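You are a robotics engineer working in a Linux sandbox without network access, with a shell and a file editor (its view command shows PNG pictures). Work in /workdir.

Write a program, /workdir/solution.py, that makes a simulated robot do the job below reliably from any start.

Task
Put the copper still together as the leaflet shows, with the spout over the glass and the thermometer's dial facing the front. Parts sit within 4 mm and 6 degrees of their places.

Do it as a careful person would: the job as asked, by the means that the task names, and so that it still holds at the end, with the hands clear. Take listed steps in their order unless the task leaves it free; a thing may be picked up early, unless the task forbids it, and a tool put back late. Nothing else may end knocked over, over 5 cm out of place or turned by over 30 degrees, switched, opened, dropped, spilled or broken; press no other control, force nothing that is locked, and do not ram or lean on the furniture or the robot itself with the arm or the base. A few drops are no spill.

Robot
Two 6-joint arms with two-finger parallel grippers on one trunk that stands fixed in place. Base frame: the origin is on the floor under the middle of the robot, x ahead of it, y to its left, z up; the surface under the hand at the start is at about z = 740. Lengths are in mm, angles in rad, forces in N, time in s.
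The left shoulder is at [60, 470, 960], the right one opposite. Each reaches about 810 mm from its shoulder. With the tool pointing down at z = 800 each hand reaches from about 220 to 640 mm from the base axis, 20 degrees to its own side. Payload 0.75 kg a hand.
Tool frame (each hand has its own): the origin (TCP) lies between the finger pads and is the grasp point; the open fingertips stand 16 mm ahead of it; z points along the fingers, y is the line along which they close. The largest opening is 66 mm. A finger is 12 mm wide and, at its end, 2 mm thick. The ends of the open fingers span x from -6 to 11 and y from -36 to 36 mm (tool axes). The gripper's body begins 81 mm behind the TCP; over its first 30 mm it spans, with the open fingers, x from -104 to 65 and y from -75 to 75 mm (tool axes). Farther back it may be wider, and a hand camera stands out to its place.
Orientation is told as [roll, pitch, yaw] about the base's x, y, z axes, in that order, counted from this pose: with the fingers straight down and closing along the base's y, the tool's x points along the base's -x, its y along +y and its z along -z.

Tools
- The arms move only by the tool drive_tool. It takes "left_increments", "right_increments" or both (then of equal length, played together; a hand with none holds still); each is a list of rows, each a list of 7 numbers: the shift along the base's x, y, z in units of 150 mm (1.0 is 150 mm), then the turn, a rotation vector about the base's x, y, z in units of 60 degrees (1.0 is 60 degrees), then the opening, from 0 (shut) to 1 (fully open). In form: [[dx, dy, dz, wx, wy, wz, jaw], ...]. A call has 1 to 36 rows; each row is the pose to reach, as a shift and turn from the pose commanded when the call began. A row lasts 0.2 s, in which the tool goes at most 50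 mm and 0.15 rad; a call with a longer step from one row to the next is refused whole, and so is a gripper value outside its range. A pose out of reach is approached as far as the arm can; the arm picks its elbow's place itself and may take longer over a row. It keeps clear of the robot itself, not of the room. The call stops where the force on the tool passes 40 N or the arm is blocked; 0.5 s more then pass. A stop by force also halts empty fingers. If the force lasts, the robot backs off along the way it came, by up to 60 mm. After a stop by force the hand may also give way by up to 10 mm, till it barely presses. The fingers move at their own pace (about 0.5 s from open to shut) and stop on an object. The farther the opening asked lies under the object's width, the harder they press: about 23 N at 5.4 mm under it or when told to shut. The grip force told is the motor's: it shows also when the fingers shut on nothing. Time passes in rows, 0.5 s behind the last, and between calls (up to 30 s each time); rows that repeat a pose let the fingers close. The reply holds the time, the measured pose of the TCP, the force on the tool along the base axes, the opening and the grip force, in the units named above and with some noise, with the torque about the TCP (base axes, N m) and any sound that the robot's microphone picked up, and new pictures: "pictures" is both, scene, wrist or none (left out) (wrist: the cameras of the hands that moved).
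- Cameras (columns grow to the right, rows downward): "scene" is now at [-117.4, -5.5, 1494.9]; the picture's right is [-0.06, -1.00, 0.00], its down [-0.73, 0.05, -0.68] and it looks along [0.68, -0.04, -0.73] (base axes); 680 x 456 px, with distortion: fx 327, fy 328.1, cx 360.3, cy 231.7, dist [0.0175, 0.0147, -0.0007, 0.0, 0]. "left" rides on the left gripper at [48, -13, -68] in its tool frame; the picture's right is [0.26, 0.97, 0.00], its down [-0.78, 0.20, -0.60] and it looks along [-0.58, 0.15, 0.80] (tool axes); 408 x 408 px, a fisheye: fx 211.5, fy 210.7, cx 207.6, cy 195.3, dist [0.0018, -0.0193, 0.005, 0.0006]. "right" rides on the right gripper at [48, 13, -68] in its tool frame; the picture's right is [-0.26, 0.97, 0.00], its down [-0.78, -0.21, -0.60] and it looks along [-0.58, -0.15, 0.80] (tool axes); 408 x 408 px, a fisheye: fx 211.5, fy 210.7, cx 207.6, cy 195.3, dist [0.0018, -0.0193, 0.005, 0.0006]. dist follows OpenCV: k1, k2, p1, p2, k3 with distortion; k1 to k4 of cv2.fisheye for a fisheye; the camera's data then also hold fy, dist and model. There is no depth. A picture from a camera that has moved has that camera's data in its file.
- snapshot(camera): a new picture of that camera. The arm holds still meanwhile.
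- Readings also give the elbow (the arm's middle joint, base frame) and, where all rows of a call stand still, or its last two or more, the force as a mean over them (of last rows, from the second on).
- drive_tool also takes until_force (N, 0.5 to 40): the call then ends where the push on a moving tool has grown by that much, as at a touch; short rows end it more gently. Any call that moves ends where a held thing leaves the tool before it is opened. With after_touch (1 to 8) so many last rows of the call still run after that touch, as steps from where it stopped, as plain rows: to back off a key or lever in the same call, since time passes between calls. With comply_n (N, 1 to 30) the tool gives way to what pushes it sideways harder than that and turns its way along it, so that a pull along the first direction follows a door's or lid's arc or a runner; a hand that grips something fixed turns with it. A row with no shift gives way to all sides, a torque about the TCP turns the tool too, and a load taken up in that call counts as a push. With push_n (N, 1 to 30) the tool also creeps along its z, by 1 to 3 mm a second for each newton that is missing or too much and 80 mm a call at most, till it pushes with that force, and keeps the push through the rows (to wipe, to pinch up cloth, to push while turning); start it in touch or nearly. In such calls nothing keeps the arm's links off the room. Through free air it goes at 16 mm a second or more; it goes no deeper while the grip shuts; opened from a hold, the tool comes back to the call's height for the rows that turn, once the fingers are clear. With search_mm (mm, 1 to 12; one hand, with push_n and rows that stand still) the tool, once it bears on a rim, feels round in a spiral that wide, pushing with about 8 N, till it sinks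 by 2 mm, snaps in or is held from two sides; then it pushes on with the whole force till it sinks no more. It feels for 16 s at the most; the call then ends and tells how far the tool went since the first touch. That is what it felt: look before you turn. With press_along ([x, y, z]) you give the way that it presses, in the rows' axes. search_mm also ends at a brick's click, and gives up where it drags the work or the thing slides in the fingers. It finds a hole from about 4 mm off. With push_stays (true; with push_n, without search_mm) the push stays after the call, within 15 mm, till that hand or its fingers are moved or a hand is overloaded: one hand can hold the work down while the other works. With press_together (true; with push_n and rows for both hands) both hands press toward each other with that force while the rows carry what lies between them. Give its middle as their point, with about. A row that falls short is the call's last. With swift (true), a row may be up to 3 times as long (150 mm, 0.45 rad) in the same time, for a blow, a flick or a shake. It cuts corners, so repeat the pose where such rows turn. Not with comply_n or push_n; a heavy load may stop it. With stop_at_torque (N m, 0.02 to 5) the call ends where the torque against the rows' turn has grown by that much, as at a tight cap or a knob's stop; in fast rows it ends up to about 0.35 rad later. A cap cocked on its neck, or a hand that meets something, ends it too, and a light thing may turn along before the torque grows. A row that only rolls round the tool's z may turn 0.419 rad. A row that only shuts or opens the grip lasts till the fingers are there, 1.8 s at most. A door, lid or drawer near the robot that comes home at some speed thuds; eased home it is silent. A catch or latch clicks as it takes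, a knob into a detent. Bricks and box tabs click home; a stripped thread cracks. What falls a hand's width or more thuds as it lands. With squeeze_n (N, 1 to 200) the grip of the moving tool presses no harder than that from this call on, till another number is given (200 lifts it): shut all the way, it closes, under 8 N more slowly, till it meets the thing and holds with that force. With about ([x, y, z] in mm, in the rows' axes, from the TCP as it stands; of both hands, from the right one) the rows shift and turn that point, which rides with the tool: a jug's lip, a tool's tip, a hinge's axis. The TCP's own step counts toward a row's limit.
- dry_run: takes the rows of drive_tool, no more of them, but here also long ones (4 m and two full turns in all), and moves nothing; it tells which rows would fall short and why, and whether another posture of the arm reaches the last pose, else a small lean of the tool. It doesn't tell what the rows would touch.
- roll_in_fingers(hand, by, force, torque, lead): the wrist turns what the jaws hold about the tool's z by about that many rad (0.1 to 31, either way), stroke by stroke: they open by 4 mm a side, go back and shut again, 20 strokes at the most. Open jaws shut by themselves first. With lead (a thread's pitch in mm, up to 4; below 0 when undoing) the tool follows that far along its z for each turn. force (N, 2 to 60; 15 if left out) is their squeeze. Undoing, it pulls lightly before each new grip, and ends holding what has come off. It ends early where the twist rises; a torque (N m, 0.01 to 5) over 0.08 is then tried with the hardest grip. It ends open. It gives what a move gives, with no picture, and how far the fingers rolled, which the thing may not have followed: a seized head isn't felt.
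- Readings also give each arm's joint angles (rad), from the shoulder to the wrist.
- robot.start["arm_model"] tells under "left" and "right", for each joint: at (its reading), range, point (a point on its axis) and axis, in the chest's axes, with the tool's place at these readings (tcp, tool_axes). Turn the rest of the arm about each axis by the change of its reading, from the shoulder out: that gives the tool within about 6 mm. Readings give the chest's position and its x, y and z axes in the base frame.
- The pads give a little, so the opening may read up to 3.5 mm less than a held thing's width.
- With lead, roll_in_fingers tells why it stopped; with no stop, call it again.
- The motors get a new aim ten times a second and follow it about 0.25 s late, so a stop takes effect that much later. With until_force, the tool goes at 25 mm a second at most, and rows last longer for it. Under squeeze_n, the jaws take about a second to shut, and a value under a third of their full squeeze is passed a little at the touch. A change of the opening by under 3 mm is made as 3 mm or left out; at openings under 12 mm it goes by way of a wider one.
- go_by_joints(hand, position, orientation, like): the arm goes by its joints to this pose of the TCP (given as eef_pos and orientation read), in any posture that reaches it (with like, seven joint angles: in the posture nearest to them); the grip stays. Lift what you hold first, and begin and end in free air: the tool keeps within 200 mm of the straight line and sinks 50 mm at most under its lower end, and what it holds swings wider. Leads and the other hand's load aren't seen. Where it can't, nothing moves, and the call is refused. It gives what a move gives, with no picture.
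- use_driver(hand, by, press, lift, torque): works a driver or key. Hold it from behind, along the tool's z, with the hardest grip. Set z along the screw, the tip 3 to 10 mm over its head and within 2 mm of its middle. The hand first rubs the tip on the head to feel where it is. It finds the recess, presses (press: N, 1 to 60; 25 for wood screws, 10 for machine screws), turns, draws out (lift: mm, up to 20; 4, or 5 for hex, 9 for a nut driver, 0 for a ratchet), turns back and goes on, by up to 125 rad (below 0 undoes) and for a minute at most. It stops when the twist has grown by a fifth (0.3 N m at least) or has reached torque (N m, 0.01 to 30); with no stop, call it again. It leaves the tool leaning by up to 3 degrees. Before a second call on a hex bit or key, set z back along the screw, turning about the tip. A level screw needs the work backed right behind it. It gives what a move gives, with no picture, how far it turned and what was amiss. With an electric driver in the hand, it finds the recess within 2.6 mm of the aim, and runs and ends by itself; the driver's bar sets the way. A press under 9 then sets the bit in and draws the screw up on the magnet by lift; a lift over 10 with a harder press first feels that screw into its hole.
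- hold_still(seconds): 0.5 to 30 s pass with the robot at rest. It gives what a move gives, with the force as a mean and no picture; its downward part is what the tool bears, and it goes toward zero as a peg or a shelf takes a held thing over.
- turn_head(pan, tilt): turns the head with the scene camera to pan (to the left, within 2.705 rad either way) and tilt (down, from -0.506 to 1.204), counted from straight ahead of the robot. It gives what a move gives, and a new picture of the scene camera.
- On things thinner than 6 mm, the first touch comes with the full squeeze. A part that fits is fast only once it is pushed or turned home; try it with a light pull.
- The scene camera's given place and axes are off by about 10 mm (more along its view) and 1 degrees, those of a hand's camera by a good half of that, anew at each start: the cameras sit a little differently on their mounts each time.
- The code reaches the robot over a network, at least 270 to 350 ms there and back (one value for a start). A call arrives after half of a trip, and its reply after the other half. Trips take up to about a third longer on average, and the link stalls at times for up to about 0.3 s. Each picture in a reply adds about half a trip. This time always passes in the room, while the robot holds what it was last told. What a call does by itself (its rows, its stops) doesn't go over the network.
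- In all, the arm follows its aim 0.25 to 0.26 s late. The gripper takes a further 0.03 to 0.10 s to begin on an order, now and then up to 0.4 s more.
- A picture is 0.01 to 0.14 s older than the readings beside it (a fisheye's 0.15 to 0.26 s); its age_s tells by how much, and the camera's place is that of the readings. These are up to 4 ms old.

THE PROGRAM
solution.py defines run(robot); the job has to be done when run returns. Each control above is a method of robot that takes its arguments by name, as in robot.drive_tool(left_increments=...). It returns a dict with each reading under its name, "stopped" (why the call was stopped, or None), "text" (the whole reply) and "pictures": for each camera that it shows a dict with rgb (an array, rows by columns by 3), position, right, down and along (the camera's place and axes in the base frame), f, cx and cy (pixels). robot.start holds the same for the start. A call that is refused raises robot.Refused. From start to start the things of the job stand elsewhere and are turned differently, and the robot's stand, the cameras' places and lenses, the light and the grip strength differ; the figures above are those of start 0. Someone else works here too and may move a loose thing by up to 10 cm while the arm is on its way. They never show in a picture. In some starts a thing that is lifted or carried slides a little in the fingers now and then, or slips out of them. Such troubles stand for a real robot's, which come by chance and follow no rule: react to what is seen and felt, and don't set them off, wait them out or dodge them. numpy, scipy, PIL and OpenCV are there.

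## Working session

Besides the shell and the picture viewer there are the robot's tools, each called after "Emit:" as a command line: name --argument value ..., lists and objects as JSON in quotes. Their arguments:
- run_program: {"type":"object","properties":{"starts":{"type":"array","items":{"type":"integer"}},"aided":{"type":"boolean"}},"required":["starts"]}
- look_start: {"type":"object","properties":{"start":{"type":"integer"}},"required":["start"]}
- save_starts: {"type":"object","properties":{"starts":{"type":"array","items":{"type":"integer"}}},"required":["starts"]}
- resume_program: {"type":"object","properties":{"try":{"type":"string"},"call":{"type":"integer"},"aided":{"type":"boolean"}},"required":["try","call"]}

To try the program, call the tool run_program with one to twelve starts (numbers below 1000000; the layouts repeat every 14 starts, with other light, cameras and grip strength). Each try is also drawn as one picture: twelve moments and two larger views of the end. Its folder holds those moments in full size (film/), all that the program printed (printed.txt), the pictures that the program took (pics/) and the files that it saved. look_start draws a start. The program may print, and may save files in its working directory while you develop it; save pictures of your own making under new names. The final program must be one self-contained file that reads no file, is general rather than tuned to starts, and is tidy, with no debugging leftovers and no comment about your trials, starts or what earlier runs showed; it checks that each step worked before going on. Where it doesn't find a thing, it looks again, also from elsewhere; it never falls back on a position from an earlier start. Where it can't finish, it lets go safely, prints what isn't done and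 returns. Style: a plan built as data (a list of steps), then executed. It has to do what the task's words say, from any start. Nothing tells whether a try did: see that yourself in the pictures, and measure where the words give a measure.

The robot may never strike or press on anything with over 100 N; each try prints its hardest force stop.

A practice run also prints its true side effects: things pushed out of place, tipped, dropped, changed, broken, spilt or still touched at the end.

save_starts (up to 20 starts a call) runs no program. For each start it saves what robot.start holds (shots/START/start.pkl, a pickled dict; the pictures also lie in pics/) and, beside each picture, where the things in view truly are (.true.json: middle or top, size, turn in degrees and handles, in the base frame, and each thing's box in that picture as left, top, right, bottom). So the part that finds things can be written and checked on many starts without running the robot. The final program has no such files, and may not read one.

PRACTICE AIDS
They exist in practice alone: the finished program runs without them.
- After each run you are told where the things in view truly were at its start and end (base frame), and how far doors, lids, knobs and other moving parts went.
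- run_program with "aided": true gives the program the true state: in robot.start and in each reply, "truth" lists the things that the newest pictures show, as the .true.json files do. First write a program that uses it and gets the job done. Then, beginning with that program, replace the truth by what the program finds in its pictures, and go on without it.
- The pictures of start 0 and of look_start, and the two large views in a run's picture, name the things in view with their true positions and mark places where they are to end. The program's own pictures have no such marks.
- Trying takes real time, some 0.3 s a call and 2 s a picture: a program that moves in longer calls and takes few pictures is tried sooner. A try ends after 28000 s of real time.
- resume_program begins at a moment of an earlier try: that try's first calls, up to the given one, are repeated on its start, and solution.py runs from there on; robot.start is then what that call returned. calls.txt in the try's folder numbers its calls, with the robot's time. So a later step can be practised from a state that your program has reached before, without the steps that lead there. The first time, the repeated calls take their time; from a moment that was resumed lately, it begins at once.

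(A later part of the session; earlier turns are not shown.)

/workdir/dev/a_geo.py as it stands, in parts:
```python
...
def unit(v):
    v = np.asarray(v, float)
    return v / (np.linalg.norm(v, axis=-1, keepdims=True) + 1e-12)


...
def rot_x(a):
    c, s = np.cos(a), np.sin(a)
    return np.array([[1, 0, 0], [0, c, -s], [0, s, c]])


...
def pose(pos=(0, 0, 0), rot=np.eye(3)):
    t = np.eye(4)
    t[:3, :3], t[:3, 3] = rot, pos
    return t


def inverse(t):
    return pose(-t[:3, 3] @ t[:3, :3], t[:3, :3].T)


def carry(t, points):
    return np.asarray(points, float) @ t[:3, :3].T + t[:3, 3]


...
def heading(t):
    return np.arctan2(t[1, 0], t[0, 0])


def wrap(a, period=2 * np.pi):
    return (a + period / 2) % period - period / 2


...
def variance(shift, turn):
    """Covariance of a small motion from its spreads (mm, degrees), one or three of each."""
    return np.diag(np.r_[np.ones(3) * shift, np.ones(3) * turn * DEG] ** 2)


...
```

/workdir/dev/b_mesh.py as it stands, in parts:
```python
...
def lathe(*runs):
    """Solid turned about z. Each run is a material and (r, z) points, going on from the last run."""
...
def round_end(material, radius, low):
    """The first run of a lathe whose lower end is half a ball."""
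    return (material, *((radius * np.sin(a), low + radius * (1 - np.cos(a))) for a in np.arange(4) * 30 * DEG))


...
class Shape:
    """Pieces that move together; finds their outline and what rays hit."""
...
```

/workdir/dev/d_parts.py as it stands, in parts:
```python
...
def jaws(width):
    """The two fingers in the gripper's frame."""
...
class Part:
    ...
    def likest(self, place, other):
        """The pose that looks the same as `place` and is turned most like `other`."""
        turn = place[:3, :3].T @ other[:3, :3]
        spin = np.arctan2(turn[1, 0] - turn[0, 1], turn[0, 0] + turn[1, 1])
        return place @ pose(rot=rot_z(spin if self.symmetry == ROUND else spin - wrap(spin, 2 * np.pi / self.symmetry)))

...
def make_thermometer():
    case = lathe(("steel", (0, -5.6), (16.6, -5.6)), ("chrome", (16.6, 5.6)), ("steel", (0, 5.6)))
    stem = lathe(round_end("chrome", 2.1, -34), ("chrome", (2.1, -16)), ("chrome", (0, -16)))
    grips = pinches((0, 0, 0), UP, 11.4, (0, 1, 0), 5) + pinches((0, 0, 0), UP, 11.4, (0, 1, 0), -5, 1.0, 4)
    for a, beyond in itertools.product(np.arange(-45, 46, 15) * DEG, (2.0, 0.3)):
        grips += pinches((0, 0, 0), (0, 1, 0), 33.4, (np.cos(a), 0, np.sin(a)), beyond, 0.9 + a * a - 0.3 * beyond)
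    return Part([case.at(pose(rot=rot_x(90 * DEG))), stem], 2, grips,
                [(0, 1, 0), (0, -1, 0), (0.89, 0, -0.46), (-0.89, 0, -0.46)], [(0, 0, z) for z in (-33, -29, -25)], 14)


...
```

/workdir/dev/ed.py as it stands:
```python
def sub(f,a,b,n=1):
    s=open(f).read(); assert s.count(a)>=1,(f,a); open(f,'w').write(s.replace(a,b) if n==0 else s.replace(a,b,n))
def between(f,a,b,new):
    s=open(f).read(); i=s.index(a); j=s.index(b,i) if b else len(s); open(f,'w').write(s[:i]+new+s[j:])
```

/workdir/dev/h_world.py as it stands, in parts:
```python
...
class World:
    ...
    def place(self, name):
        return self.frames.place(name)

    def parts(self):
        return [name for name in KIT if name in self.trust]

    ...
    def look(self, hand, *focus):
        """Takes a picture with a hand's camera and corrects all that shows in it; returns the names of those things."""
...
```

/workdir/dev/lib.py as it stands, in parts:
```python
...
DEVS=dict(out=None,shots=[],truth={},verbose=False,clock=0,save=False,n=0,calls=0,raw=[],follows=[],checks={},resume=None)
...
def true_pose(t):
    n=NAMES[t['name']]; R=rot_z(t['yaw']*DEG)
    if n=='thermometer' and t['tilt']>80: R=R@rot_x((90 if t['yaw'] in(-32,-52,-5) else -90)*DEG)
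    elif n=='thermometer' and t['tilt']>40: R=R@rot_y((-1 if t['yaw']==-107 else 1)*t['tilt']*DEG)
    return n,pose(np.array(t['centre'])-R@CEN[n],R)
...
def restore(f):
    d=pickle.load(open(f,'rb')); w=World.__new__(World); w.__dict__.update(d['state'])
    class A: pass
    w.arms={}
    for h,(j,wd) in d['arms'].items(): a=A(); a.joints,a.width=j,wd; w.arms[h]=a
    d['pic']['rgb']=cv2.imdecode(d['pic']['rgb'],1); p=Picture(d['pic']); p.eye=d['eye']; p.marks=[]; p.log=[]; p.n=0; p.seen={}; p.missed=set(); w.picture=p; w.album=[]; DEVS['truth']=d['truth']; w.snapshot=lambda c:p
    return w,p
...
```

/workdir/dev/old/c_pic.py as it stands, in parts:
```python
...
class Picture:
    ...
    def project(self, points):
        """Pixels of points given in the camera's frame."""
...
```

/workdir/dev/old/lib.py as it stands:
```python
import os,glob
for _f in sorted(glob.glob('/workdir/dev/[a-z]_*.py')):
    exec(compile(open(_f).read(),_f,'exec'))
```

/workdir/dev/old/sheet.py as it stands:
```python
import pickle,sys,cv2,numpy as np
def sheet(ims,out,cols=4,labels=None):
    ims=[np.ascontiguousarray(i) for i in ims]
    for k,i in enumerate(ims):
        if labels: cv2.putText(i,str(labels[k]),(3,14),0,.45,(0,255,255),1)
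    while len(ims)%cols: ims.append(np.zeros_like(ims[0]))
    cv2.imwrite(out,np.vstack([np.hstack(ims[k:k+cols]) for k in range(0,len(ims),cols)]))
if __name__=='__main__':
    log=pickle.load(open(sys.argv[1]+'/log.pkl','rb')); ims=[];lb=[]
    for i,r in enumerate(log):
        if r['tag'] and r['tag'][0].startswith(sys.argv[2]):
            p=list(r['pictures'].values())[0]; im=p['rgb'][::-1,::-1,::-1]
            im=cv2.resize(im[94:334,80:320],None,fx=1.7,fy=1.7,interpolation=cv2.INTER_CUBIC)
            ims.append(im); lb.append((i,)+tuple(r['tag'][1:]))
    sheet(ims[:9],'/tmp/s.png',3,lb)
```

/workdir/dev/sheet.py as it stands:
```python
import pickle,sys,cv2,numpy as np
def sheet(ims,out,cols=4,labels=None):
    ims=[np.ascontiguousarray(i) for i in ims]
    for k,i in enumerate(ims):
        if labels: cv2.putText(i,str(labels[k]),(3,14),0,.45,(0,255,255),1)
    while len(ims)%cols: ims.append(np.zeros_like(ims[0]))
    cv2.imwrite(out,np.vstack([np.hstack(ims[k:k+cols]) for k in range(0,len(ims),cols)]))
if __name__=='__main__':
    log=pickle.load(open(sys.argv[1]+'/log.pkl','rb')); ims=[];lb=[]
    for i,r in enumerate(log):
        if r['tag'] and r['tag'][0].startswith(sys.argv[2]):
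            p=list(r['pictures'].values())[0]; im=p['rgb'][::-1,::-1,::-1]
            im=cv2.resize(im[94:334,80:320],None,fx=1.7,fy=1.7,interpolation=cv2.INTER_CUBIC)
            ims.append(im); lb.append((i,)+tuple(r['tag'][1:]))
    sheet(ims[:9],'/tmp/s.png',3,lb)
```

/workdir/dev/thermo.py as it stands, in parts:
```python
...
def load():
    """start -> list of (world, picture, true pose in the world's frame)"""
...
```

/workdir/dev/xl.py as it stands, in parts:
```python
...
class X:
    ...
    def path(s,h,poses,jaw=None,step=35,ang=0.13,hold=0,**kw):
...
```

View /workdir/pics/s.png

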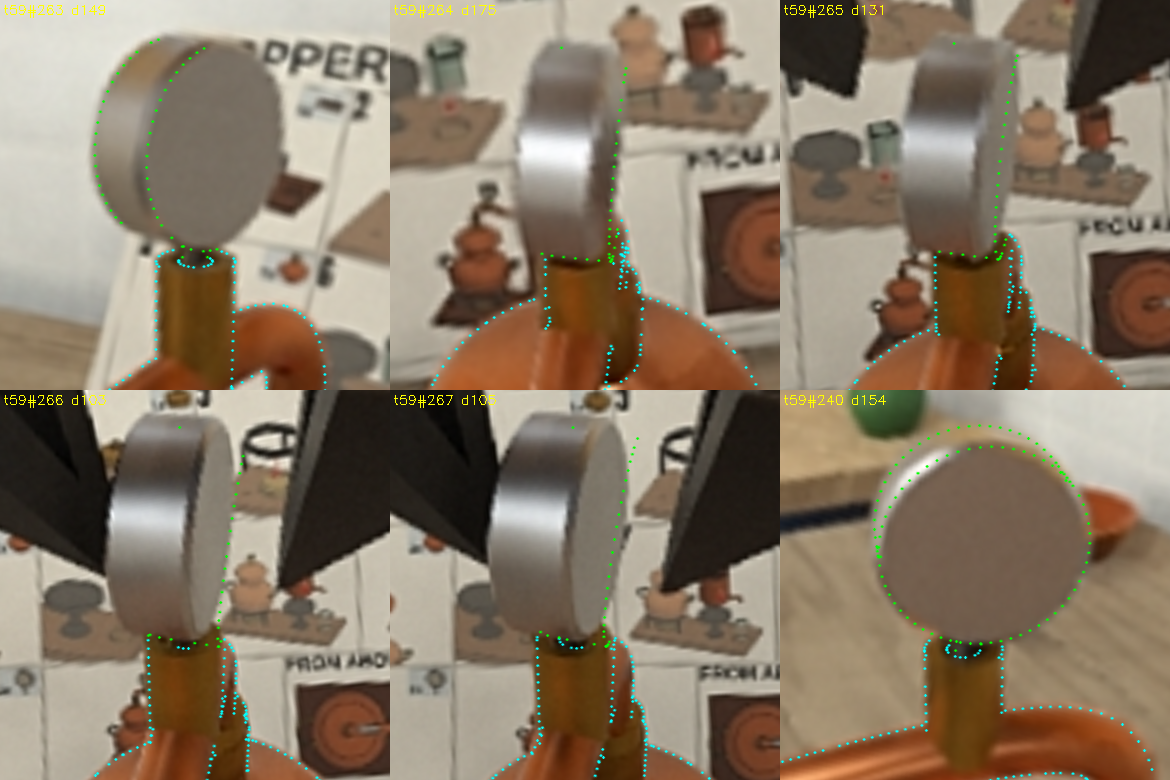

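```bash
cd /workdir/dev; cat c_pic.py
```

```text
# ---------------------------------------------------------------- pictures

TONE_SCALE = np.array([0.45, 0.09, 0.16])
TONES, TONE_SPREADS = np.array(list(LOOKS.values())).transpose(1, 0, 2) / TONE_SCALE


def tone(rgb):
    """Brightness and two hue measures, scaled by how much they tend to vary on one thing."""
    r, g, b = np.moveaxis(np.log(np.maximum(rgb, 0) + 14.0), -1, 0)
    return np.stack([(r + g) / 2, r - g, g - b], -1) / TONE_SCALE.astype(np.float32)


class Picture:
    def __init__(self, data):
        self.rgb = np.asarray(data["rgb"], np.float32)
        self.focal = np.array([data["f"], data.get("fy", data["f"])])
        self.middle = np.array([data["cx"], data["cy"]])
        self.dist, self.fisheye = np.array(data["dist"], float), data["model"] == "fisheye"
        axes = np.c_[data["right"], data["down"], data["along"]]
        self.told = pose(data["position"], Rotation.from_matrix(axes).as_matrix())

    def project(self, points):
        """Pixels of points given in the camera's frame."""
        xy, z, k = points[..., :2], points[..., 2:], self.dist
        if self.fisheye:
            r = np.linalg.norm(xy, axis=-1, keepdims=True) + 1e-9
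            a = np.arctan2(r, z)
            return self.middle + self.focal * xy / r * a * np.polyval([*k[::-1], 1], np.minimum(a * a, 2))
        xy = xy / np.maximum(z, 1.0)
        r2 = np.sum(xy * xy, -1, keepdims=True)
        skew = 2 * xy * (xy @ k[[3, 2]])[..., None] + r2 * k[[3, 2]]
        return self.middle + self.focal * (xy * np.polyval([k[4], k[1], k[0], 1], r2) + skew)

    def inside(self, pixels, margin=3):
        size = np.array(self.rgb.shape[1::-1])
        ok = np.all((pixels > margin) & (pixels < size - 1 - margin), -1)
        if self.fisheye:
            ok &= np.linalg.norm((pixels - self.middle) / self.focal, axis=-1) < 1.03 - margin / self.focal[0]
        return ok

    def sample(self, pixels, image=None):
        flat = pixels.reshape(-1, 2).astype(np.float32)
        grid = np.resize(flat, (len(flat) // 1024 + 1, 1024, 2))
        image = self.rgb if image is None else image
        found = cv2.remap(image, grid, None, cv2.INTER_LINEAR, borderMode=cv2.BORDER_REPLICATE)
        return found.reshape(grid[..., 0].size, -1)[:len(flat)].reshape(*pixels.shape[:-1], -1)

    def ridges(self):
        """For each of twelve directions, how far an edge across it stands out from the picture's grain (0 to 1)."""
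        tones = cv2.GaussianBlur(tone(self.rgb), (0, 0), 0.9)
        slopes = np.array([cv2.Sobel(tones, -1, 1, 0), cv2.Sobel(tones, -1, 0, 1)])
        slopes /= np.median(np.hypot(*slopes[:, 60:-60:3, 60:-60:3]), (0, 1)) + 0.01
        steep = np.array([np.linalg.norm(np.tensordot(around(a)[:2].astype(np.float32), slopes, 1), axis=-1)
                          for a in np.arange(12) * np.pi / 12])
        steep = np.maximum(steep - np.roll(steep, 6, 0), 0)
        steep = np.maximum(steep - [cv2.GaussianBlur(layer, (0, 0), 3) for layer in steep], 0)
        near = cv2.getStructuringElement(cv2.MORPH_CROSS, (3, 3))
        return np.array([cv2.GaussianBlur(cv2.dilate(layer / (layer + 2), near), (0, 0), 0.6) for layer in steep], np.float16)

    def ridge(self, pixels, normals):
        """How clearly an edge of any colour runs across these normals at these pixels."""
        layer = np.round(np.arctan2(normals[..., 1], normals[..., 0]) / np.pi * 12).astype(int) % 12
        u, v = np.moveaxis(np.clip(pixels + 0.5, 0, np.array(self.rgb.shape[1::-1]) - 1).astype(int), -1, 0)
        return self.ridges[layer, v, u].astype(np.float32)


def cast_all(bodies, eye, rays):
    """First hits among the posed shapes; the background counts as table."""
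    depth, paint = np.full(len(rays), np.inf), np.zeros(len(rays), int)
    for shape, place in bodies:
        reach, hit = shape.cast(carry(inverse(place), eye), rays @ place[:3, :3])
        nearer = reach < depth
        depth[nearer], paint[nearer] = reach[nearer], hit[nearer]
    return depth, paint


class Edges:
    """The edges that one posed shape should show in a picture."""

    def __init__(self, picture, camera, shape, place, bodies, most=260):
        eye, view = camera[:3, 3], inverse(camera)
        points, across, outward = shape.outline(carry(inverse(place), eye))
        points, across, outward = carry(place, points), across @ place[:3, :3].T, outward @ place[:3, :3].T
        pixels = picture.project(carry(view, points))
        keep = np.flatnonzero(picture.inside(pixels, 5) & (points[:, 2] > TABLE_Z - 30))
        cells = np.c_[pixels[keep] / 2, across[keep] * 1.2, np.linalg.norm(points[keep] - eye, axis=1) / 6]
        keep = keep[np.sort(np.unique(np.round(cells), axis=0, return_index=True)[1])]
        keep = keep[np.linspace(0, len(keep) - 1, min(len(keep), 3 * most)).astype(int)]
        probes = points[keep] + 0.8 * np.stack([outward[keep], -across[keep], across[keep]]) - eye
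        depth, paint = (a.reshape(3, -1) for a in cast_all(bodies, eye, unit(probes.reshape(-1, 3))))
        contrast = TONES[paint[1]] - TONES[paint[2]]
        reach = np.linalg.norm(probes[0], axis=1)
        shown = (depth[0] > reach - 1.5) & (depth[2] > reach - 12) & (np.linalg.norm(contrast, axis=1) > 0.2)
        shown = np.flatnonzero(shown & ~(np.isin(paint[1], ELUSIVE) & (paint[2] == MATERIAL["paper"])))
        shown = shown[np.linspace(0, len(shown) - 1, min(len(shown), most)).astype(int)]
        keep, self.contrast, self.elusive = keep[shown], contrast[shown], np.isin(paint[1, shown], ELUSIVE)
        self.keep, self.trace = keep, shape.trace  # DEV
        self.points, self.pixels = points[keep], pixels[keep]
        along = picture.project(carry(view, self.points + np.cross(across[keep], unit(self.points - eye)) * 0.1))
        step = (picture.project(carry(view, self.points + across[keep] * 0.1)) - self.pixels) / 0.1
        normal = unit((along - self.pixels) @ [[0, 1], [-1, 0]])
        scale = np.sum(normal * step, 1, keepdims=True)
        self.normal = normal * np.sign(scale)
        self.pull = across[keep] * np.abs(scale)  # pixels across the edge for each mm that it shifts

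    def __len__(self):
        return len(self.points)

    def search(self, picture, reach):
        """Finds colour steps of the expected kind across each edge: offsets (px) and strengths (0 to 1)."""
        steps = np.arange(-reach - 2, reach + 2.1, 0.5)
        line = self.pixels[:, None] + steps[:, None] * self.normal[:, None]
        aside = (self.normal @ [[0, 1], [-1, 0]])[:, None]
        colour = sum(picture.sample(line + k * aside) for k in (-1, 0, 1)) / 3
        rise = colour[:, 3:-3] * 0
        for k in (1, 2):
            rise += colour[:, 3 + k:colour.shape[1] - 3 + k] - colour[:, 3 - k:-3 - k]
        slope = np.sqrt(rise.mean(-1) ** 2 + 6 * rise.var(-1))
        tones = tone(colour)
        change = tones[:, :-8] - tones[:, 8:]
        size = np.linalg.norm(self.contrast, axis=1, keepdims=True)
        match = np.einsum("nkc,nc->nk", change, self.contrast / size)
        unsigned = np.linalg.norm(change, axis=-1)
        match = np.where(size > 1, np.maximum(match, 0) ** 1.5 / np.sqrt(unsigned + 1e-6), 0.7 * unsigned)
        before, here, after = slope[:, :-2], slope[:, 1:-1], slope[:, 2:]
        strength = np.minimum(match / np.clip(0.45 * size, 0.6, 2.0), 1) ** 2 * np.minimum(here / 25, 1)
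        if self.elusive.any():
            ridge = picture.ridge(line[self.elusive, 4:-4], self.normal[self.elusive, None])
            strength[self.elusive] = np.clip((ridge - 0.15) / 0.35, 0, 1)
        strength *= (here > before) & (here >= after) & picture.inside(line[:, 4:-4])
        offset = steps[4:-4] + 0.25 * (after - before) / np.maximum(2 * here - before - after, 1e-6)
        best = np.argsort(-strength, axis=1)[:, :reach // 2 + 2]
        self.offsets = np.take_along_axis(np.clip(offset, -99, 99), best, 1)
        self.strengths = np.take_along_axis(strength, best, 1)

    def support(self, shift, width, some=slice(None)):
        """How well each edge is borne out if it lies `shift` px from where it was expected."""
        return np.max(self.strengths[some] * np.exp(-0.5 * ((self.offsets[some] - shift[..., None]) / width) ** 2), -1)

    def pair(self, shift, width):
        """The offset that each edge most likely has, and the trust in it."""
        odds = self.strengths * np.exp(-0.5 * ((self.offsets - shift[:, None]) / width) ** 2)
        total = odds.sum(1)
        return np.sum(odds * self.offsets, 1) / (total + 1e-12), total / (total + 0.2)
```

```bash
cd /workdir/dev; python - <<'EOF'
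from ed import *
sub('c_pic.py','''        shown = np.flatnonzero(shown & ~(np.isin(paint[1], ELUSIVE) & (paint[2] == MATERIAL["paper"])))
''','''        shown = np.flatnonzero(shown & ~(np.isin(paint[1], ELUSIVE) & (paint[2] == MATERIAL["paper"]) & (place[2, 3] < TABLE_Z + 75)))
''')
EOF
python - <<'EOF'
from lib import *
import sys
DEVS['out']=sys.stdout
w0,p=restore(f'../runs/020_start59/w262.pkl')
for n in (262,263,264,265,266,267):
    w,p=restore(f'../runs/020_start59/w{n}.pkl'); w.look(p.eye.split()[0],'thermometer'); print((w.frames.between('thermometer','pipe')-WELL)[:3,3])
EOF
python zo.py 020_59 thermometer 32mm 263 264 265 266 267 240
```

```text
      dial marks 0.151 size 0.64 side -1.0 odds 27.0 true: dial
   #0 c0 l left 0.85/0.5 pipe 0.82/1.4 pot 0.76/0.3 base 0.96/0.2 hold 0.82/0.4 head 0.82/0.3 ther 0.67/2.1 thermometer [-2.6  5.4 -0.5] yaw 3.9 tilt 2.2/0
[-0.7  0.2 -1.2]
      dial marks 0.007 size 0.69 side 1.0 odds 28.5 true: back
   #0 c0 r righ 0.92/0.3 pipe 0.93/0.7 head 0.79/0.2 pot 0.80/0.5 ther 0.80/2.0 thermometer [-3.   5.9  0.2] yaw 4.1 tilt 0.5/0
[ 0.1 -0.5 -0.3]
   #0 c0 l left 0.85/0.4 pipe 0.57/0.6 base 0.95/0.2 pot 0.67/0.4 hold 0.93/0.2 head 0.83/0.1 ther 0.56/1.4 thermometer [-2.9  6.3  0.3] yaw 4.2 tilt 0.5/0
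[ 0.1 -0.7 -0.3]
      jump thermometer 0.36 1.1 -> 0.73 [ 1.5 -1.4  1.6 -1.   0.  -2.5]
   #0 c0 l left 0.84/0.3 pipe 0.72/1.0 base 0.97/0.2 pot 0.73/0.2 hold 0.94/0.2 ther 0.73/0.8 head 0.78/0.1 thermometer [-3.8  7.1  1.6] yaw 1.6 tilt 3.6/0
[ 1.7 -1.3  1. ]
   #0 c0 l left 0.83/0.4 pipe 0.76/0.8 pot 0.71/0.1~ base 0.96/0.2 hold 0.94/0.4 ther 0.62/1.6 head 0.76/0.5 thermometer [-5.2  6.8  1.9] yaw 2.5 tilt 6.3/0
[ 3.2 -0.2  1.3]
      jump thermometer 0.35 2.2 -> 0.74 [ 1.6 -3.   1.8  3.5  0.5 -3.2]
   #0 c0 l left 0.79/0.4 pipe 0.84/0.8 pot 0.75/0.2~ base 0.90/0.3 ther 0.74/1.2 hold 0.92/0.3 head 0.82/0.2 thermometer [-3.6  7.1  1.2] yaw 2.0 tilt 2.6/0
[ 1.  -1.   0.5]
```

View /workdir/pics/s.png

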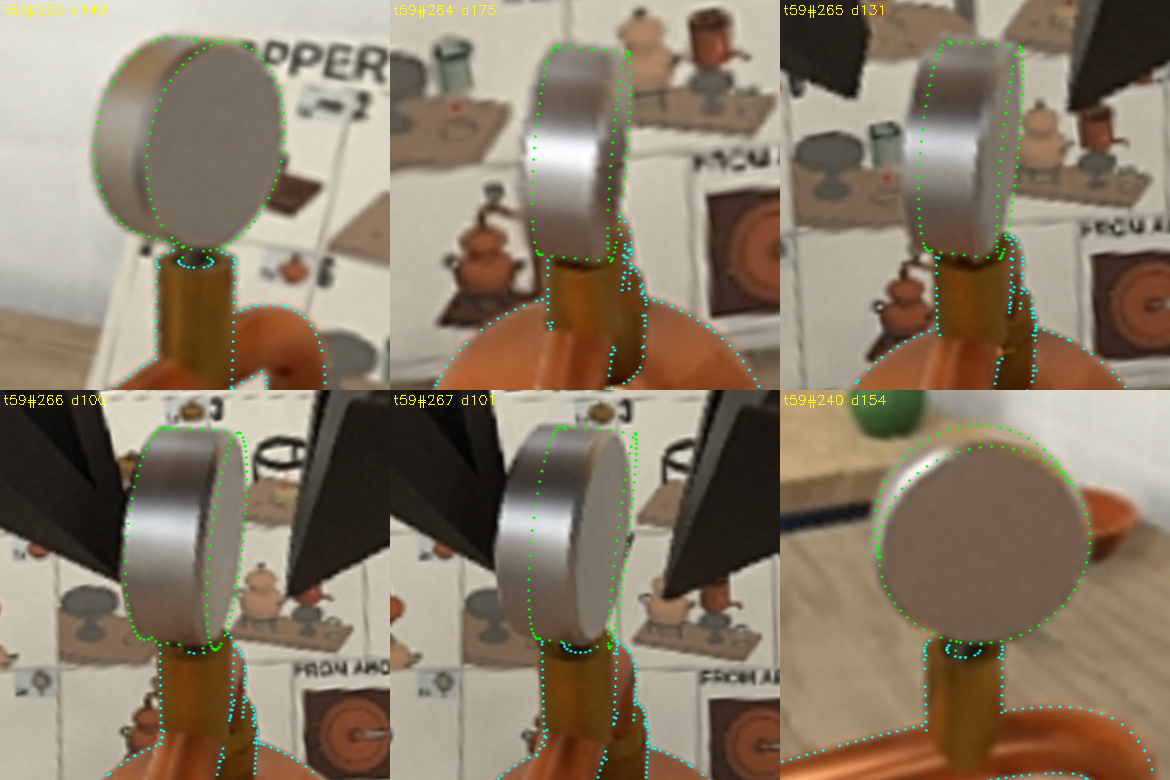

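```bash
cd /workdir/dev; cat > t43.py <<'EOF'
from lib import *
from sheet import sheet
DEVS['out']=open('/dev/null','w')
rows=[]
for d in ['019_start59','019_start65','019_start61','019_start68','020_start59','019_start56']:
    for f in sorted(glob.glob(f'../runs/{d}/w*.pkl'))[60::2]:
        s=pickle.load(open(f,'rb'))['state']
        if s['trust'].get('thermometer')!=SURE: continue
        fr=s['frames']; 
        for h in HANDS:
            e=fr.between(h+' camera','thermometer')[:3,3]
            if np.linalg.norm(e)<125 and pickle.load(open(f,'rb'))['eye']==h+' camera': rows.append((f,np.linalg.norm(e),np.degrees(np.arcsin(unit(e)[1])),fr.parent['thermometer']))
pickle.dump(rows,open('t43.pkl','wb'))
print(len(rows),np.histogram([r[2] for r in rows],bins=[-90,-60,-30,-15,-7,0,7,15,30,60,90])[0])
EOF
python t43.py; cat > t44.py <<'EOF'
from lib import *
from sheet import sheet
DEVS['out']=open('/dev/null','w')
rows=[r for r in pickle.load(open('t43.pkl','rb')) if r[3] not in HANDS or abs(r[2])>20]
ims=[];lb=[];mm=22;size=390
for a in (-45,-25,-12,-4,4,14):
    f,dist,ang,par=min(rows,key=lambda r:abs(r[2]-a)+r[1]/8)
    w,p=restore(f); cam=w.place(p.eye); T=w.place('thermometer'); c=carry(inverse(cam),T[:3,3]); z=unit(c); up=cam[:3,:3].T@T[:3,2]; x=unit(np.cross(z,up)); y=np.cross(z,x)
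    v,u=np.mgrid[-mm:mm:size*1j,-mm:mm:size*1j]; px=p.project(c+u[...,None]*x+v[...,None]*y).astype(np.float32)
    ims.append(np.ascontiguousarray(cv2.remap(p.rgb,px,None,cv2.INTER_CUBIC).clip(0,255).astype(np.uint8)[:,:,::-1])); lb.append(f'{f[-11:]} {dist:.0f} {ang:.0f}')
sheet(ims,'/workdir/pics/s.png',3,lb)
EOF
python t44.py
```

```text
162 [ 5  2  0 22  9 24 96  1  0  3]
```

View /workdir/pics/s.png

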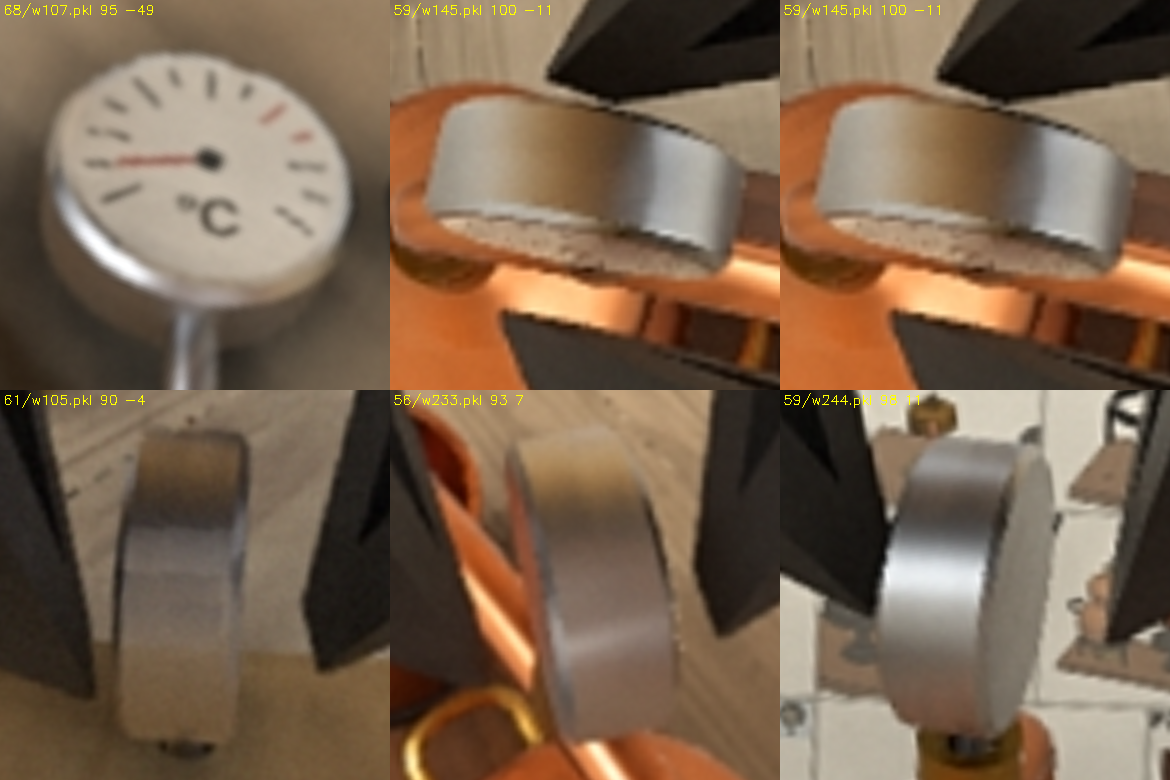

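```bash
cd /workdir/dev; grep -n "def lathe" -A22 b_mesh.py; grep -n "^class Lathe" -A48 b_mesh.py | cut -c1-170; grep -n "def round_end" -A5 b_mesh.py
```

```text
77:def lathe(*runs):
78-    """Solid turned about z. Each run is a material and (r, z) points, going on from the last run."""
79-    piece, last, last_normal = Piece(), [], None
80-    reach = max(r for run in runs for r, _ in run[1:])
81-    sides = 12 if reach < 5.2 else 20 if reach < 15.2 else 32
82-    for material, *points in runs:
83-        points = last + points
84-        line, tangent = resample(points, 2.0)
85-        normal = np.c_[tangent[:, 1], -tangent[:, 0]]
86-        if np.ptp(line[:, 1]) > 0:
87-            piece.add_grid(revolve(line, 3 * sides), revolve(normal, 3 * sides))
88-        if last:
89-            count = int(3 * line[0, 0] + 12.37)
90-            outward = revolve(unit(normal[:1] + last_normal), count)[0]
91-            spokes = revolve(np.array([[1.0, 0.0]]), count)[0]
92-            piece.add_crease(revolve(line[:1], count)[0], np.cross(UP, spokes), outward)
93-        coarse = resample(points, 6.0)[0] if len(points) > 2 else np.array(points, float)
94-        piece.add_skin(revolve(coarse, sides), material)
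95-        last, last_normal = points[-1:], normal[-1]
96-    return piece
97-
98-
99-def tube(material, radius, path, side=(0, 1, 0)):
117:def round_end(material, radius, low):
118-    """The first run of a lathe whose lower end is half a ball."""
119-    return (material, *((radius * np.sin(a), low + radius * (1 - np.cos(a))) for a in np.arange(4) * 30 * DEG))
120-
121-
122-def socket(radius, mouth, low, top):
```

```bash
cd /workdir/dev; cat > t45.py <<'EOF'
from lib import *
import sys
DEVS['out']=open('/dev/null','w')
if not os.path.exists('t45.pkl'):
    S=[]
    for d in ['019_start59','019_start65','019_start61','019_start68','020_start59','019_start56','018_start44','018_start47']:
        L=[]
        for f in sorted(glob.glob(f'../runs/{d}/w*.pkl'))[60:]:
            D=pickle.load(open(f,'rb')); s=D['state']; fr=s['frames']; t=D['truth'].get('thermometer')
            if not s['trust'].get('thermometer') or 'scene' in D['eye'] or not t or t['centre'][2]<1005 or t['centre'][2]>1016: continue
            if np.linalg.norm(fr.between(D['eye'],'thermometer')[:3,3])<175: L.append(f)
        for f in L[::max(1,len(L)//22)]:
            w,p=restore(f); w.look(p.eye.split()[0],'pipe')
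            if 'pipe' not in p.seen: continue
            tr=DEVS['truth']; B=w.place('pipe')@inverse(true_pose(tr['pipe'])[1]); T=B@true_pose(tr['thermometer'])[1]
            p.__dict__.pop('ridges',None); p.seen={}; p.marks=[]
            S.append((f,p,w.place(p.eye),[(n,w.place(n),w.arms[n].width if n in HANDS else 0) for n in (*w.parts(),*HANDS) if n!='thermometer'],w.place('thermometer'),T,w.frames.parent['thermometer'],tr['thermometer']['tilt']))
    for s in S: s[1].rgb=s[1].rgb.astype(np.uint8)
    pickle.dump(S,open('t45.pkl','wb'))
S=pickle.load(open('t45.pkl','rb')); print(len(S))
def shape(kind,r,h,f):
    if kind=='sharp': case=lathe(("steel",(0,-h),(r,-h)),("chrome",(r,h)),("steel",(0,h)))
    elif kind=='cham': case=lathe(("steel",(0,-h),(r-f,-h)),("chrome",(r,f-h)),("chrome",(r,h-f)),("chrome",(r-f,h)),("steel",(0,h)))
    else:
        arc=[(r-f+f*np.sin(a),h-f+f*np.cos(a)) for a in np.array([0,45,90])*DEG]
        case=lathe(("steel",(0,-h),(r-f,-h)),("chrome",*[(a,-b) for a,b in arc[1:]],(r,-2),(r,2),*arc[::-1]),("steel",(0,h)))
    return Shape(case.at(pose(rot=rot_x(90*DEG))),lathe(round_end("chrome",2.1,-34),("chrome",(2.1,-16)),("chrome",(0,-16))))
cands=eval(sys.argv[1]); shapes=[shape(*c) for c in cands]; R=[[] for c in cands]
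for f,p,cam,oth,P,T,par,tilt in S:
    p.rgb=p.rgb.astype(np.float32); others=[(jaws(round(4*wd)/4) if n in HANDS else KIT[n].shape,pl) for n,pl,wd in oth]
    for sh,r in zip(shapes,R):
        fit=Fit(p,cam,sh,others,P,variance(1.5,4)); Q=KIT['thermometer'].likest(fit.place,T); e=Q[:3,3]-T[:3,3]; ray=unit(T[:3,3]-cam[:3,3])
        r.append((fit.support,wrap(heading(Q)-heading(T))/DEG,e@ray,np.linalg.norm(e-ray*(e@ray)),par in HANDS,abs(ray@T[:3,1])))
    p.rgb=None; p.__dict__.pop('ridges',None)
for c,r in zip(cands,R):
    r=np.array(r); out=f'{c}'
    for lab,m in (('held',r[:,4]>0),('edge',(r[:,4]==0)&(r[:,5]<.35)),('face',(r[:,4]==0)&(r[:,5]>=.35))):
        out+=f' | {lab}{m.sum()} sup {r[m,0].mean():.3f} yaw {np.sqrt(np.mean(r[m,1]**2)):.1f} depth {r[m,2].mean():.1f}+-{r[m,2].std():.1f} lat {np.sqrt(np.mean(r[m,3]**2)):.2f}'
    print(out)
EOF
time python t45.py "[('sharp',16.6,5.6,0),('cham',17,6,1.2),('round',17,6,1.2),('round',17,6,1.7),('round',17,5.6,1.2)]"
```

```text
148
('sharp', 16.6, 5.6, 0) | held57 sup 0.685 yaw 2.3 depth -1.7+-1.8 lat 1.32 | edge71 sup 0.710 yaw 1.2 depth -1.1+-1.3 lat 1.48 | face20 sup 0.764 yaw 2.9 depth -0.4+-1.4 lat 1.09
('cham', 17, 6, 1.2) | held57 sup 0.657 yaw 1.8 depth -1.5+-1.6 lat 1.26 | edge71 sup 0.706 yaw 1.2 depth -1.0+-1.3 lat 1.42 | face20 sup 0.778 yaw 2.1 depth -0.4+-1.4 lat 1.06
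('round', 17, 6, 1.2) | held57 sup 0.733 yaw 1.4 depth -1.6+-1.6 lat 1.28 | edge71 sup 0.757 yaw 1.1 depth -1.0+-1.3 lat 1.42 | face20 sup 0.792 yaw 2.1 depth -0.4+-1.4 lat 1.08
('round', 17, 6, 1.7) | held57 sup 0.714 yaw 1.7 depth -1.8+-1.7 lat 1.27 | edge71 sup 0.749 yaw 1.2 depth -1.1+-1.3 lat 1.41 | face20 sup 0.771 yaw 2.0 depth -0.7+-1.4 lat 1.07
('round', 17, 5.6, 1.2) | held57 sup 0.711 yaw 1.9 depth -1.9+-1.6 lat 1.25 | edge71 sup 0.743 yaw 1.4 depth -1.3+-1.3 lat 1.45 | face20 sup 0.771 yaw 2.0 depth -0.5+-1.4 lat 1.09
real	1m20.822s
user	1m15.343s
sys	0m2.228s
```

```bash
cd /workdir/dev; sed -i 's/abs(ray@T\[:3,1\])))/abs(ray@T[:3,1]),e[2],e[:2]@unit(ray[:2])))/; s/ lat {np.sqrt(np.mean(r\[m,3\]\*\*2)):.2f}/ z {r[m,6].mean():.1f} hor {r[m,7].mean():.1f}+-{r[m,7].std():.1f}/' t45.py; python t45.py "[('round',17,6,1.2),('round',17,6,.9),('round',17,6.25,1.2),('round',17.3,6.1,1.2),('round',16.8,6,1.0)]"
```

```text
148
('round', 17, 6, 1.2) | held57 sup 0.733 yaw 1.4 depth -1.6+-1.6 z 1.4 hor -0.8+-1.3 | edge71 sup 0.757 yaw 1.1 depth -1.0+-1.3 z 0.4 hor -1.0+-1.5 | face20 sup 0.792 yaw 2.1 depth -0.4+-1.4 z 0.2 hor -0.4+-1.3
('round', 17, 6, 0.9) | held57 sup 0.732 yaw 1.6 depth -1.6+-1.7 z 1.4 hor -0.8+-1.3 | edge71 sup 0.754 yaw 1.1 depth -0.9+-1.3 z 0.4 hor -1.0+-1.5 | face20 sup 0.793 yaw 2.2 depth -0.3+-1.4 z 0.2 hor -0.3+-1.4
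('round', 17, 6.25, 1.2) | held57 sup 0.731 yaw 1.3 depth -1.5+-1.6 z 1.3 hor -0.7+-1.2 | edge71 sup 0.757 yaw 1.1 depth -0.8+-1.3 z 0.3 hor -0.9+-1.5 | face20 sup 0.800 yaw 2.0 depth -0.3+-1.3 z 0.2 hor -0.3+-1.3
('round', 17.3, 6.1, 1.2) | held57 sup 0.732 yaw 1.7 depth -1.1+-1.6 z 1.1 hor -0.4+-1.2 | edge71 sup 0.753 yaw 1.1 depth -0.5+-1.3 z 0.1 hor -0.8+-1.4 | face20 sup 0.795 yaw 2.2 depth 0.2+-1.3 z -0.0 hor 0.1+-1.3
('round', 16.8, 6, 1.0) | held57 sup 0.729 yaw 1.5 depth -1.9+-1.7 z 1.6 hor -1.0+-1.3 | edge71 sup 0.753 yaw 1.2 depth -1.2+-1.3 z 0.6 hor -1.1+-1.5 | face20 sup 0.784 yaw 2.1 depth -0.7+-1.4 z 0.3 hor -0.6+-1.4
```

```bash
cd /workdir/dev; python - <<'EOF'
from ed import *
sub('d_parts.py','''    case = lathe(("steel", (0, -5.6), (16.6, -5.6)), ("chrome", (16.6, 5.6)), ("steel", (0, 5.6)))
''','''    bevel = [(17.2, 2), (17.2, 4.9), (16.85, 5.75), (16, 6.1)]
    case = lathe(("steel", (0, -6.1), (16, -6.1)), ("chrome", *((r, -z) for r, z in bevel[-2::-1]), *bevel), ("steel", (0, 6.1)))
''')
EOF
python t38.py 12 9 0 3; cat ../solution.py
```

```text
12 burn l 0.9 w48 t8|triv l 0.0 w4 t0|pot l 0.1 w53 t8|head l 1.5 w21 t16|glas r 0.0 w39 t0|buck r 0.8 w21 t32|pipe r 1.2 w13 t16|ther r 16.3* w33 t12 35s
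9 burn l 1.7 w48 t24|triv l 0.1 w4 t8|pot l 0.5 w53 t24|head l 2.2 w21 t24|glas r 0.0 w39 t0|buck r 0.1 w21 t8|pipe r 3.0 w12 t38|ther r 8.3 w33 t40 26s
0 burn l 3.6 w48 t48|triv l 5.3* w4 t32|pot l 1.3 w53 t40|head l 4.1 w21 t48|glas r 0.1 w39 t8|buck r 0.0 w21 t0|pipe r 1.3 w13 t16|ther r 14.6 w11 t46 48s
3 burn l 1.4 w48 t16|triv l 0.2 w4 t16|pot l 0.5 w53 t24|head l 3.1 w21 t32|glas r 1.4 w39 t40|buck r 1.3 w21 t40|pipe r 16.5* w13 t56|ther r 6.7 w11 t2 35s
import sys
sys.path.insert(0,'/workdir/dev')
import lib,job3
def run(robot):
    lib.dev_run(robot,job=job3.job)
```

Emit:
run_program --starts '[71,76,81,74,77,78,80,83]' --aided true

```text
start 71: the program ran to its end; ended at 354 s after 126 calls; force stops 0; side effects: none; picture: runs/021_start71/film.png
truly, at the start (base frame, mm): still base middle [458.0, 39.0, 779.0], turned -27.0 degrees; spirit burner middle [593.0, 364.0, 758.0], turned 80.0 degrees; iron trivet middle [751.0, 337.0, 769.0], turned -134.0 degrees; copper pot middle [462.0, 324.0, 784.0], turned -177.0 degrees; onion head middle [564.0, 474.0, 779.0], turned -2.0 degrees; tasting glass middle [419.0, -256.0, 764.0], turned -95.0 degrees; cooling bucket middle [747.0, -346.0, 792.0], turned -67.0 degrees; swan neck pipe middle [614.0, -245.0, 799.0], turned -92.0 degrees; dial thermometer middle [610.0, -367.0, 778.0], turned -92.0 degrees
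truly, at the end (base frame, mm): still base middle [458.0, 39.0, 779.0], turned -27.0 degrees; spirit burner middle [382.0, 76.0, 774.0], turned -107.0 degrees; iron trivet middle [823.0, 270.0, 769.0], turned -137.0 degrees; copper pot middle [462.0, 324.0, 784.0], turned -177.0 degrees; onion head middle [564.0, 474.0, 779.0], turned -2.0 degrees; tasting glass middle [419.0, -256.0, 764.0], turned -95.0 degrees; cooling bucket middle [747.0, -346.0, 792.0], turned -67.0 degrees; swan neck pipe middle [614.0, -245.0, 799.0], turned -92.0 degrees; dial thermometer middle [610.0, -367.0, 778.0], turned -92.0 degrees
Not done: put the trivet in its place
Not done: put the pot in its place
Not done: put the head in its place
Not done: put the glass in its place
Not done: put the bucket in its place
Not done: put the pipe in its place
Not done: put the thermometer in its place
Not done: check the whole still

start 76: the program ran to its end; ended at 1241 s after 540 calls; force stops 0; side effects: none; picture: runs/021_start76/film.png
truly, at the start (base frame, mm): still base middle [436.0, 13.0, 779.0], turned 10.0 degrees; spirit burner middle [558.0, 316.0, 758.0], turned 149.0 degrees; iron trivet middle [679.0, 275.0, 769.0], turned 157.0 degrees; copper pot middle [414.0, 222.0, 784.0], turned 88.0 degrees; onion head middle [626.0, 456.0, 779.0], turned 145.0 degrees; tasting glass middle [416.0, -419.0, 764.0], turned -170.0 degrees; cooling bucket middle [408.0, -232.0, 792.0], turned 101.0 degrees; swan neck pipe middle [622.0, -255.0, 799.0], turned -86.0 degrees; dial thermometer middle [792.0, -389.0, 753.0], turned 178.0 degrees; pipe holder middle [624.0, -283.0, 770.0], turned -86.0 degrees
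truly, at the end (base frame, mm): still base middle [436.0, 13.0, 779.0], turned 10.0 degrees; iron trivet middle [349.0, -2.0, 777.0], turned 130.0 degrees; copper pot middle [351.0, 1.0, 842.0], turned -171.0 degrees; onion head middle [351.0, 2.0, 913.0], turned 165.0 degrees; tasting glass middle [565.0, 35.0, 780.0], turned 98.0 degrees; cooling bucket middle [510.0, 26.0, 864.0], turned 8.0 degrees; swan neck pipe middle [420.0, 12.0, 951.0], turned 9.0 degrees; dial thermometer middle [381.0, 5.0, 1011.0], turned 9.0 degrees

start 81: the program ran to its end; ended at 1577 s after 780 calls; force stops 0; side effects: none; picture: runs/021_start81/film.png
truly, at the start (base frame, mm): still base middle [351.0, -121.0, 779.0], turned -76.0 degrees; spirit burner middle [514.0, 487.0, 758.0], turned -113.0 degrees; iron trivet middle [626.0, 106.0, 769.0], turned 35.0 degrees; copper pot middle [355.0, 269.0, 784.0], turned 166.0 degrees; onion head middle [510.0, 298.0, 779.0], turned -175.0 degrees; tasting glass middle [376.0, -434.0, 764.0], turned -107.0 degrees; cooling bucket middle [628.0, -50.0, 792.0], turned -10.0 degrees; swan neck pipe middle [611.0, -232.0, 799.0], turned -108.0 degrees; dial thermometer middle [524.0, -476.0, 753.0], turned -107.0 degrees; pipe holder middle [602.0, -258.0, 770.0], turned -108.0 degrees
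truly, at the end (base frame, mm): still base middle [351.0, -121.0, 779.0], turned -76.0 degrees; iron trivet middle [333.0, -37.0, 777.0], turned -76.0 degrees; copper pot middle [329.0, -40.0, 842.0], turned 104.0 degrees; onion head middle [330.0, -39.0, 913.0], turned 119.0 degrees; tasting glass middle [383.0, -249.0, 780.0], turned -3.0 degrees; cooling bucket middle [375.0, -193.0, 864.0], turned -60.0 degrees; swan neck pipe middle [347.0, -107.0, 951.0], turned -76.0 degrees; dial thermometer middle [336.0, -68.0, 1011.0], turned -85.0 degrees

start 74: the program ran to its end; ended at 1356 s after 620 calls; force stops 0; side effects: none; picture: runs/021_start74/film.png
truly, at the start (base frame, mm): still base middle [446.0, -23.0, 779.0], turned 174.0 degrees; spirit burner middle [780.0, 299.0, 758.0], turned -91.0 degrees; iron trivet middle [656.0, 232.0, 769.0], turned -97.0 degrees; copper pot middle [482.0, 225.0, 784.0], turned -13.0 degrees; onion head middle [517.0, 395.0, 779.0], turned -128.0 degrees; tasting glass middle [539.0, -379.0, 764.0], turned -66.0 degrees; cooling bucket middle [516.0, -262.0, 792.0], turned 109.0 degrees; swan neck pipe middle [657.0, -292.0, 799.0], turned -92.0 degrees; dial thermometer middle [610.0, -480.0, 746.0], turned -95.0 degrees; pipe holder middle [656.0, -320.0, 770.0], turned -92.0 degrees
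truly, at the end (base frame, mm): still base middle [446.0, -23.0, 779.0], turned 174.0 degrees; spirit burner middle [531.0, -31.0, 774.0], turned -166.0 degrees; iron trivet middle [533.0, -29.0, 777.0], turned -66.0 degrees; copper pot middle [529.0, -32.0, 842.0], turned -6.0 degrees; onion head middle [529.0, -32.0, 913.0], turned -113.0 degrees; tasting glass middle [316.0, -9.0, 780.0], turned 39.0 degrees; cooling bucket middle [370.0, -14.0, 864.0], turned 171.0 degrees; swan neck pipe middle [459.0, -25.0, 951.0], turned 174.0 degrees; dial thermometer middle [498.0, -29.0, 1011.0], turned 173.0 degrees

start 77: the program ran to its end; ended at 1428 s after 612 calls; force stops 0; side effects: none; picture: runs/021_start77/film.png
truly, at the start (base frame, mm): still base middle [423.0, -60.0, 779.0], turned -160.0 degrees; spirit burner middle [532.0, 132.0, 758.0], turned 132.0 degrees; iron trivet middle [651.0, 236.0, 769.0], turned -66.0 degrees; copper pot middle [407.0, 306.0, 784.0], turned 17.0 degrees; onion head middle [737.0, 382.0, 779.0], turned -173.0 degrees; tasting glass middle [471.0, -509.0, 764.0], turned -43.0 degrees; cooling bucket middle [493.0, -321.0, 792.0], turned 8.0 degrees; swan neck pipe middle [670.0, -310.0, 799.0], turned -108.0 degrees; dial thermometer middle [633.0, -477.0, 746.0], turned -32.0 degrees; pipe holder middle [662.0, -336.0, 770.0], turned -108.0 degrees
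truly, at the end (base frame, mm): still base middle [423.0, -60.0, 779.0], turned -160.0 degrees; spirit burner middle [502.0, -32.0, 774.0], turned 71.0 degrees; iron trivet middle [504.0, -30.0, 777.0], turned -40.0 degrees; copper pot middle [503.0, -33.0, 842.0], turned -160.0 degrees; onion head middle [503.0, -34.0, 913.0], turned 177.0 degrees; tasting glass middle [301.0, -105.0, 780.0], turned -19.0 degrees; cooling bucket middle [352.0, -86.0, 864.0], turned -160.0 degrees; swan neck pipe middle [437.0, -57.0, 951.0], turned -162.0 degrees; dial thermometer middle [474.0, -45.0, 1011.0], turned -160.0 degrees

start 78: the program ran to its end; ended at 1426 s after 656 calls; force stops 0; side effects: none; picture: runs/021_start78/film.png
truly, at the start (base frame, mm): still base middle [377.0, 28.0, 779.0], turned -2.0 degrees; spirit burner middle [432.0, 461.0, 758.0], turned -178.0 degrees; iron trivet middle [679.0, 289.0, 769.0], turned 89.0 degrees; copper pot middle [440.0, 310.0, 784.0], turned -10.0 degrees; onion head middle [649.0, 513.0, 779.0], turned -146.0 degrees; tasting glass middle [544.0, -252.0, 764.0], turned -9.0 degrees; cooling bucket middle [484.0, -151.0, 792.0], turned -5.0 degrees; swan neck pipe middle [650.0, -186.0, 799.0], turned -91.0 degrees; dial thermometer middle [642.0, -344.0, 766.0], turned -40.0 degrees
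truly, at the end (base frame, mm): still base middle [377.0, 28.0, 779.0], turned -1.0 degrees; iron trivet middle [291.0, 32.0, 777.0], turned -1.0 degrees; copper pot middle [290.0, 28.0, 842.0], turned -2.0 degrees; onion head middle [290.0, 29.0, 913.0], turned 71.0 degrees; tasting glass middle [509.0, 25.0, 780.0], turned -81.0 degrees; cooling bucket middle [452.0, 26.0, 864.0], turned -2.0 degrees; swan neck pipe middle [361.0, 28.0, 951.0], turned -1.0 degrees; dial thermometer middle [319.0, 28.0, 1011.0], turned -2.0 degrees

start 80: the program ran to its end; ended at 1359 s after 603 calls; force stops 0; side effects: none; picture: runs/021_start80/film.png
truly, at the start (base frame, mm): still base middle [470.0, -5.0, 779.0], turned 0.0 degrees; spirit burner middle [349.0, 368.0, 758.0], turned 48.0 degrees; iron trivet middle [647.0, 315.0, 769.0], turned 52.0 degrees; copper pot middle [410.0, 225.0, 784.0], turned 147.0 degrees; onion head middle [618.0, 483.0, 779.0], turned 138.0 degrees; tasting glass middle [515.0, -407.0, 764.0], turned -67.0 degrees; cooling bucket middle [399.0, -286.0, 792.0], turned -12.0 degrees; swan neck pipe middle [594.0, -256.0, 799.0], turned -86.0 degrees; dial thermometer middle [650.0, -432.0, 746.0], turned -5.0 degrees; pipe holder middle [596.0, -283.0, 770.0], turned -86.0 degrees
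truly, at the end (base frame, mm): still base middle [470.0, -5.0, 779.0], turned 0.0 degrees; iron trivet middle [385.0, -3.0, 777.0], turned -1.0 degrees; copper pot middle [386.0, -7.0, 842.0], turned 0.0 degrees; onion head middle [386.0, -8.0, 913.0], turned 173.0 degrees; tasting glass middle [602.0, -6.0, 780.0], turned -158.0 degrees; cooling bucket middle [546.0, -4.0, 864.0], turned 0.0 degrees; swan neck pipe middle [456.0, -7.0, 951.0], turned 2.0 degrees; dial thermometer middle [417.0, -9.0, 1011.0], turned 0.0 degrees

start 83: the program ran to its end; ended at 1191 s after 549 calls; force stops 0; side effects: none; picture: runs/021_start83/film.png
truly, at the start (base frame, mm): still base middle [346.0, -73.0, 779.0], turned -98.0 degrees; spirit burner middle [652.0, -91.0, 758.0], turned 1.0 degrees; iron trivet middle [618.0, 169.0, 769.0], turned -124.0 degrees; copper pot middle [329.0, 238.0, 784.0], turned -24.0 degrees; onion head middle [513.0, 339.0, 779.0], turned 95.0 degrees; tasting glass middle [457.0, -424.0, 764.0], turned -114.0 degrees; cooling bucket middle [311.0, -387.0, 792.0], turned 17.0 degrees; swan neck pipe middle [654.0, -253.0, 799.0], turned -104.0 degrees; dial thermometer middle [626.0, -415.0, 766.0], turned -131.0 degrees; pipe holder middle [647.0, -280.0, 770.0], turned -104.0 degrees
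truly, at the end (base frame, mm): still base middle [348.0, -70.0, 779.0], turned -99.0 degrees; iron trivet middle [365.0, 15.0, 777.0], turned -99.0 degrees; copper pot middle [362.0, 16.0, 842.0], turned 81.0 degrees; onion head middle [363.0, 17.0, 913.0], turned -13.0 degrees; tasting glass middle [329.0, -200.0, 780.0], turned 28.0 degrees; cooling bucket middle [339.0, -143.0, 864.0], turned -97.0 degrees; swan neck pipe middle [352.0, -53.0, 951.0], turned -99.0 degrees; dial thermometer middle [360.0, -14.0, 1011.0], turned -100.0 degrees
```

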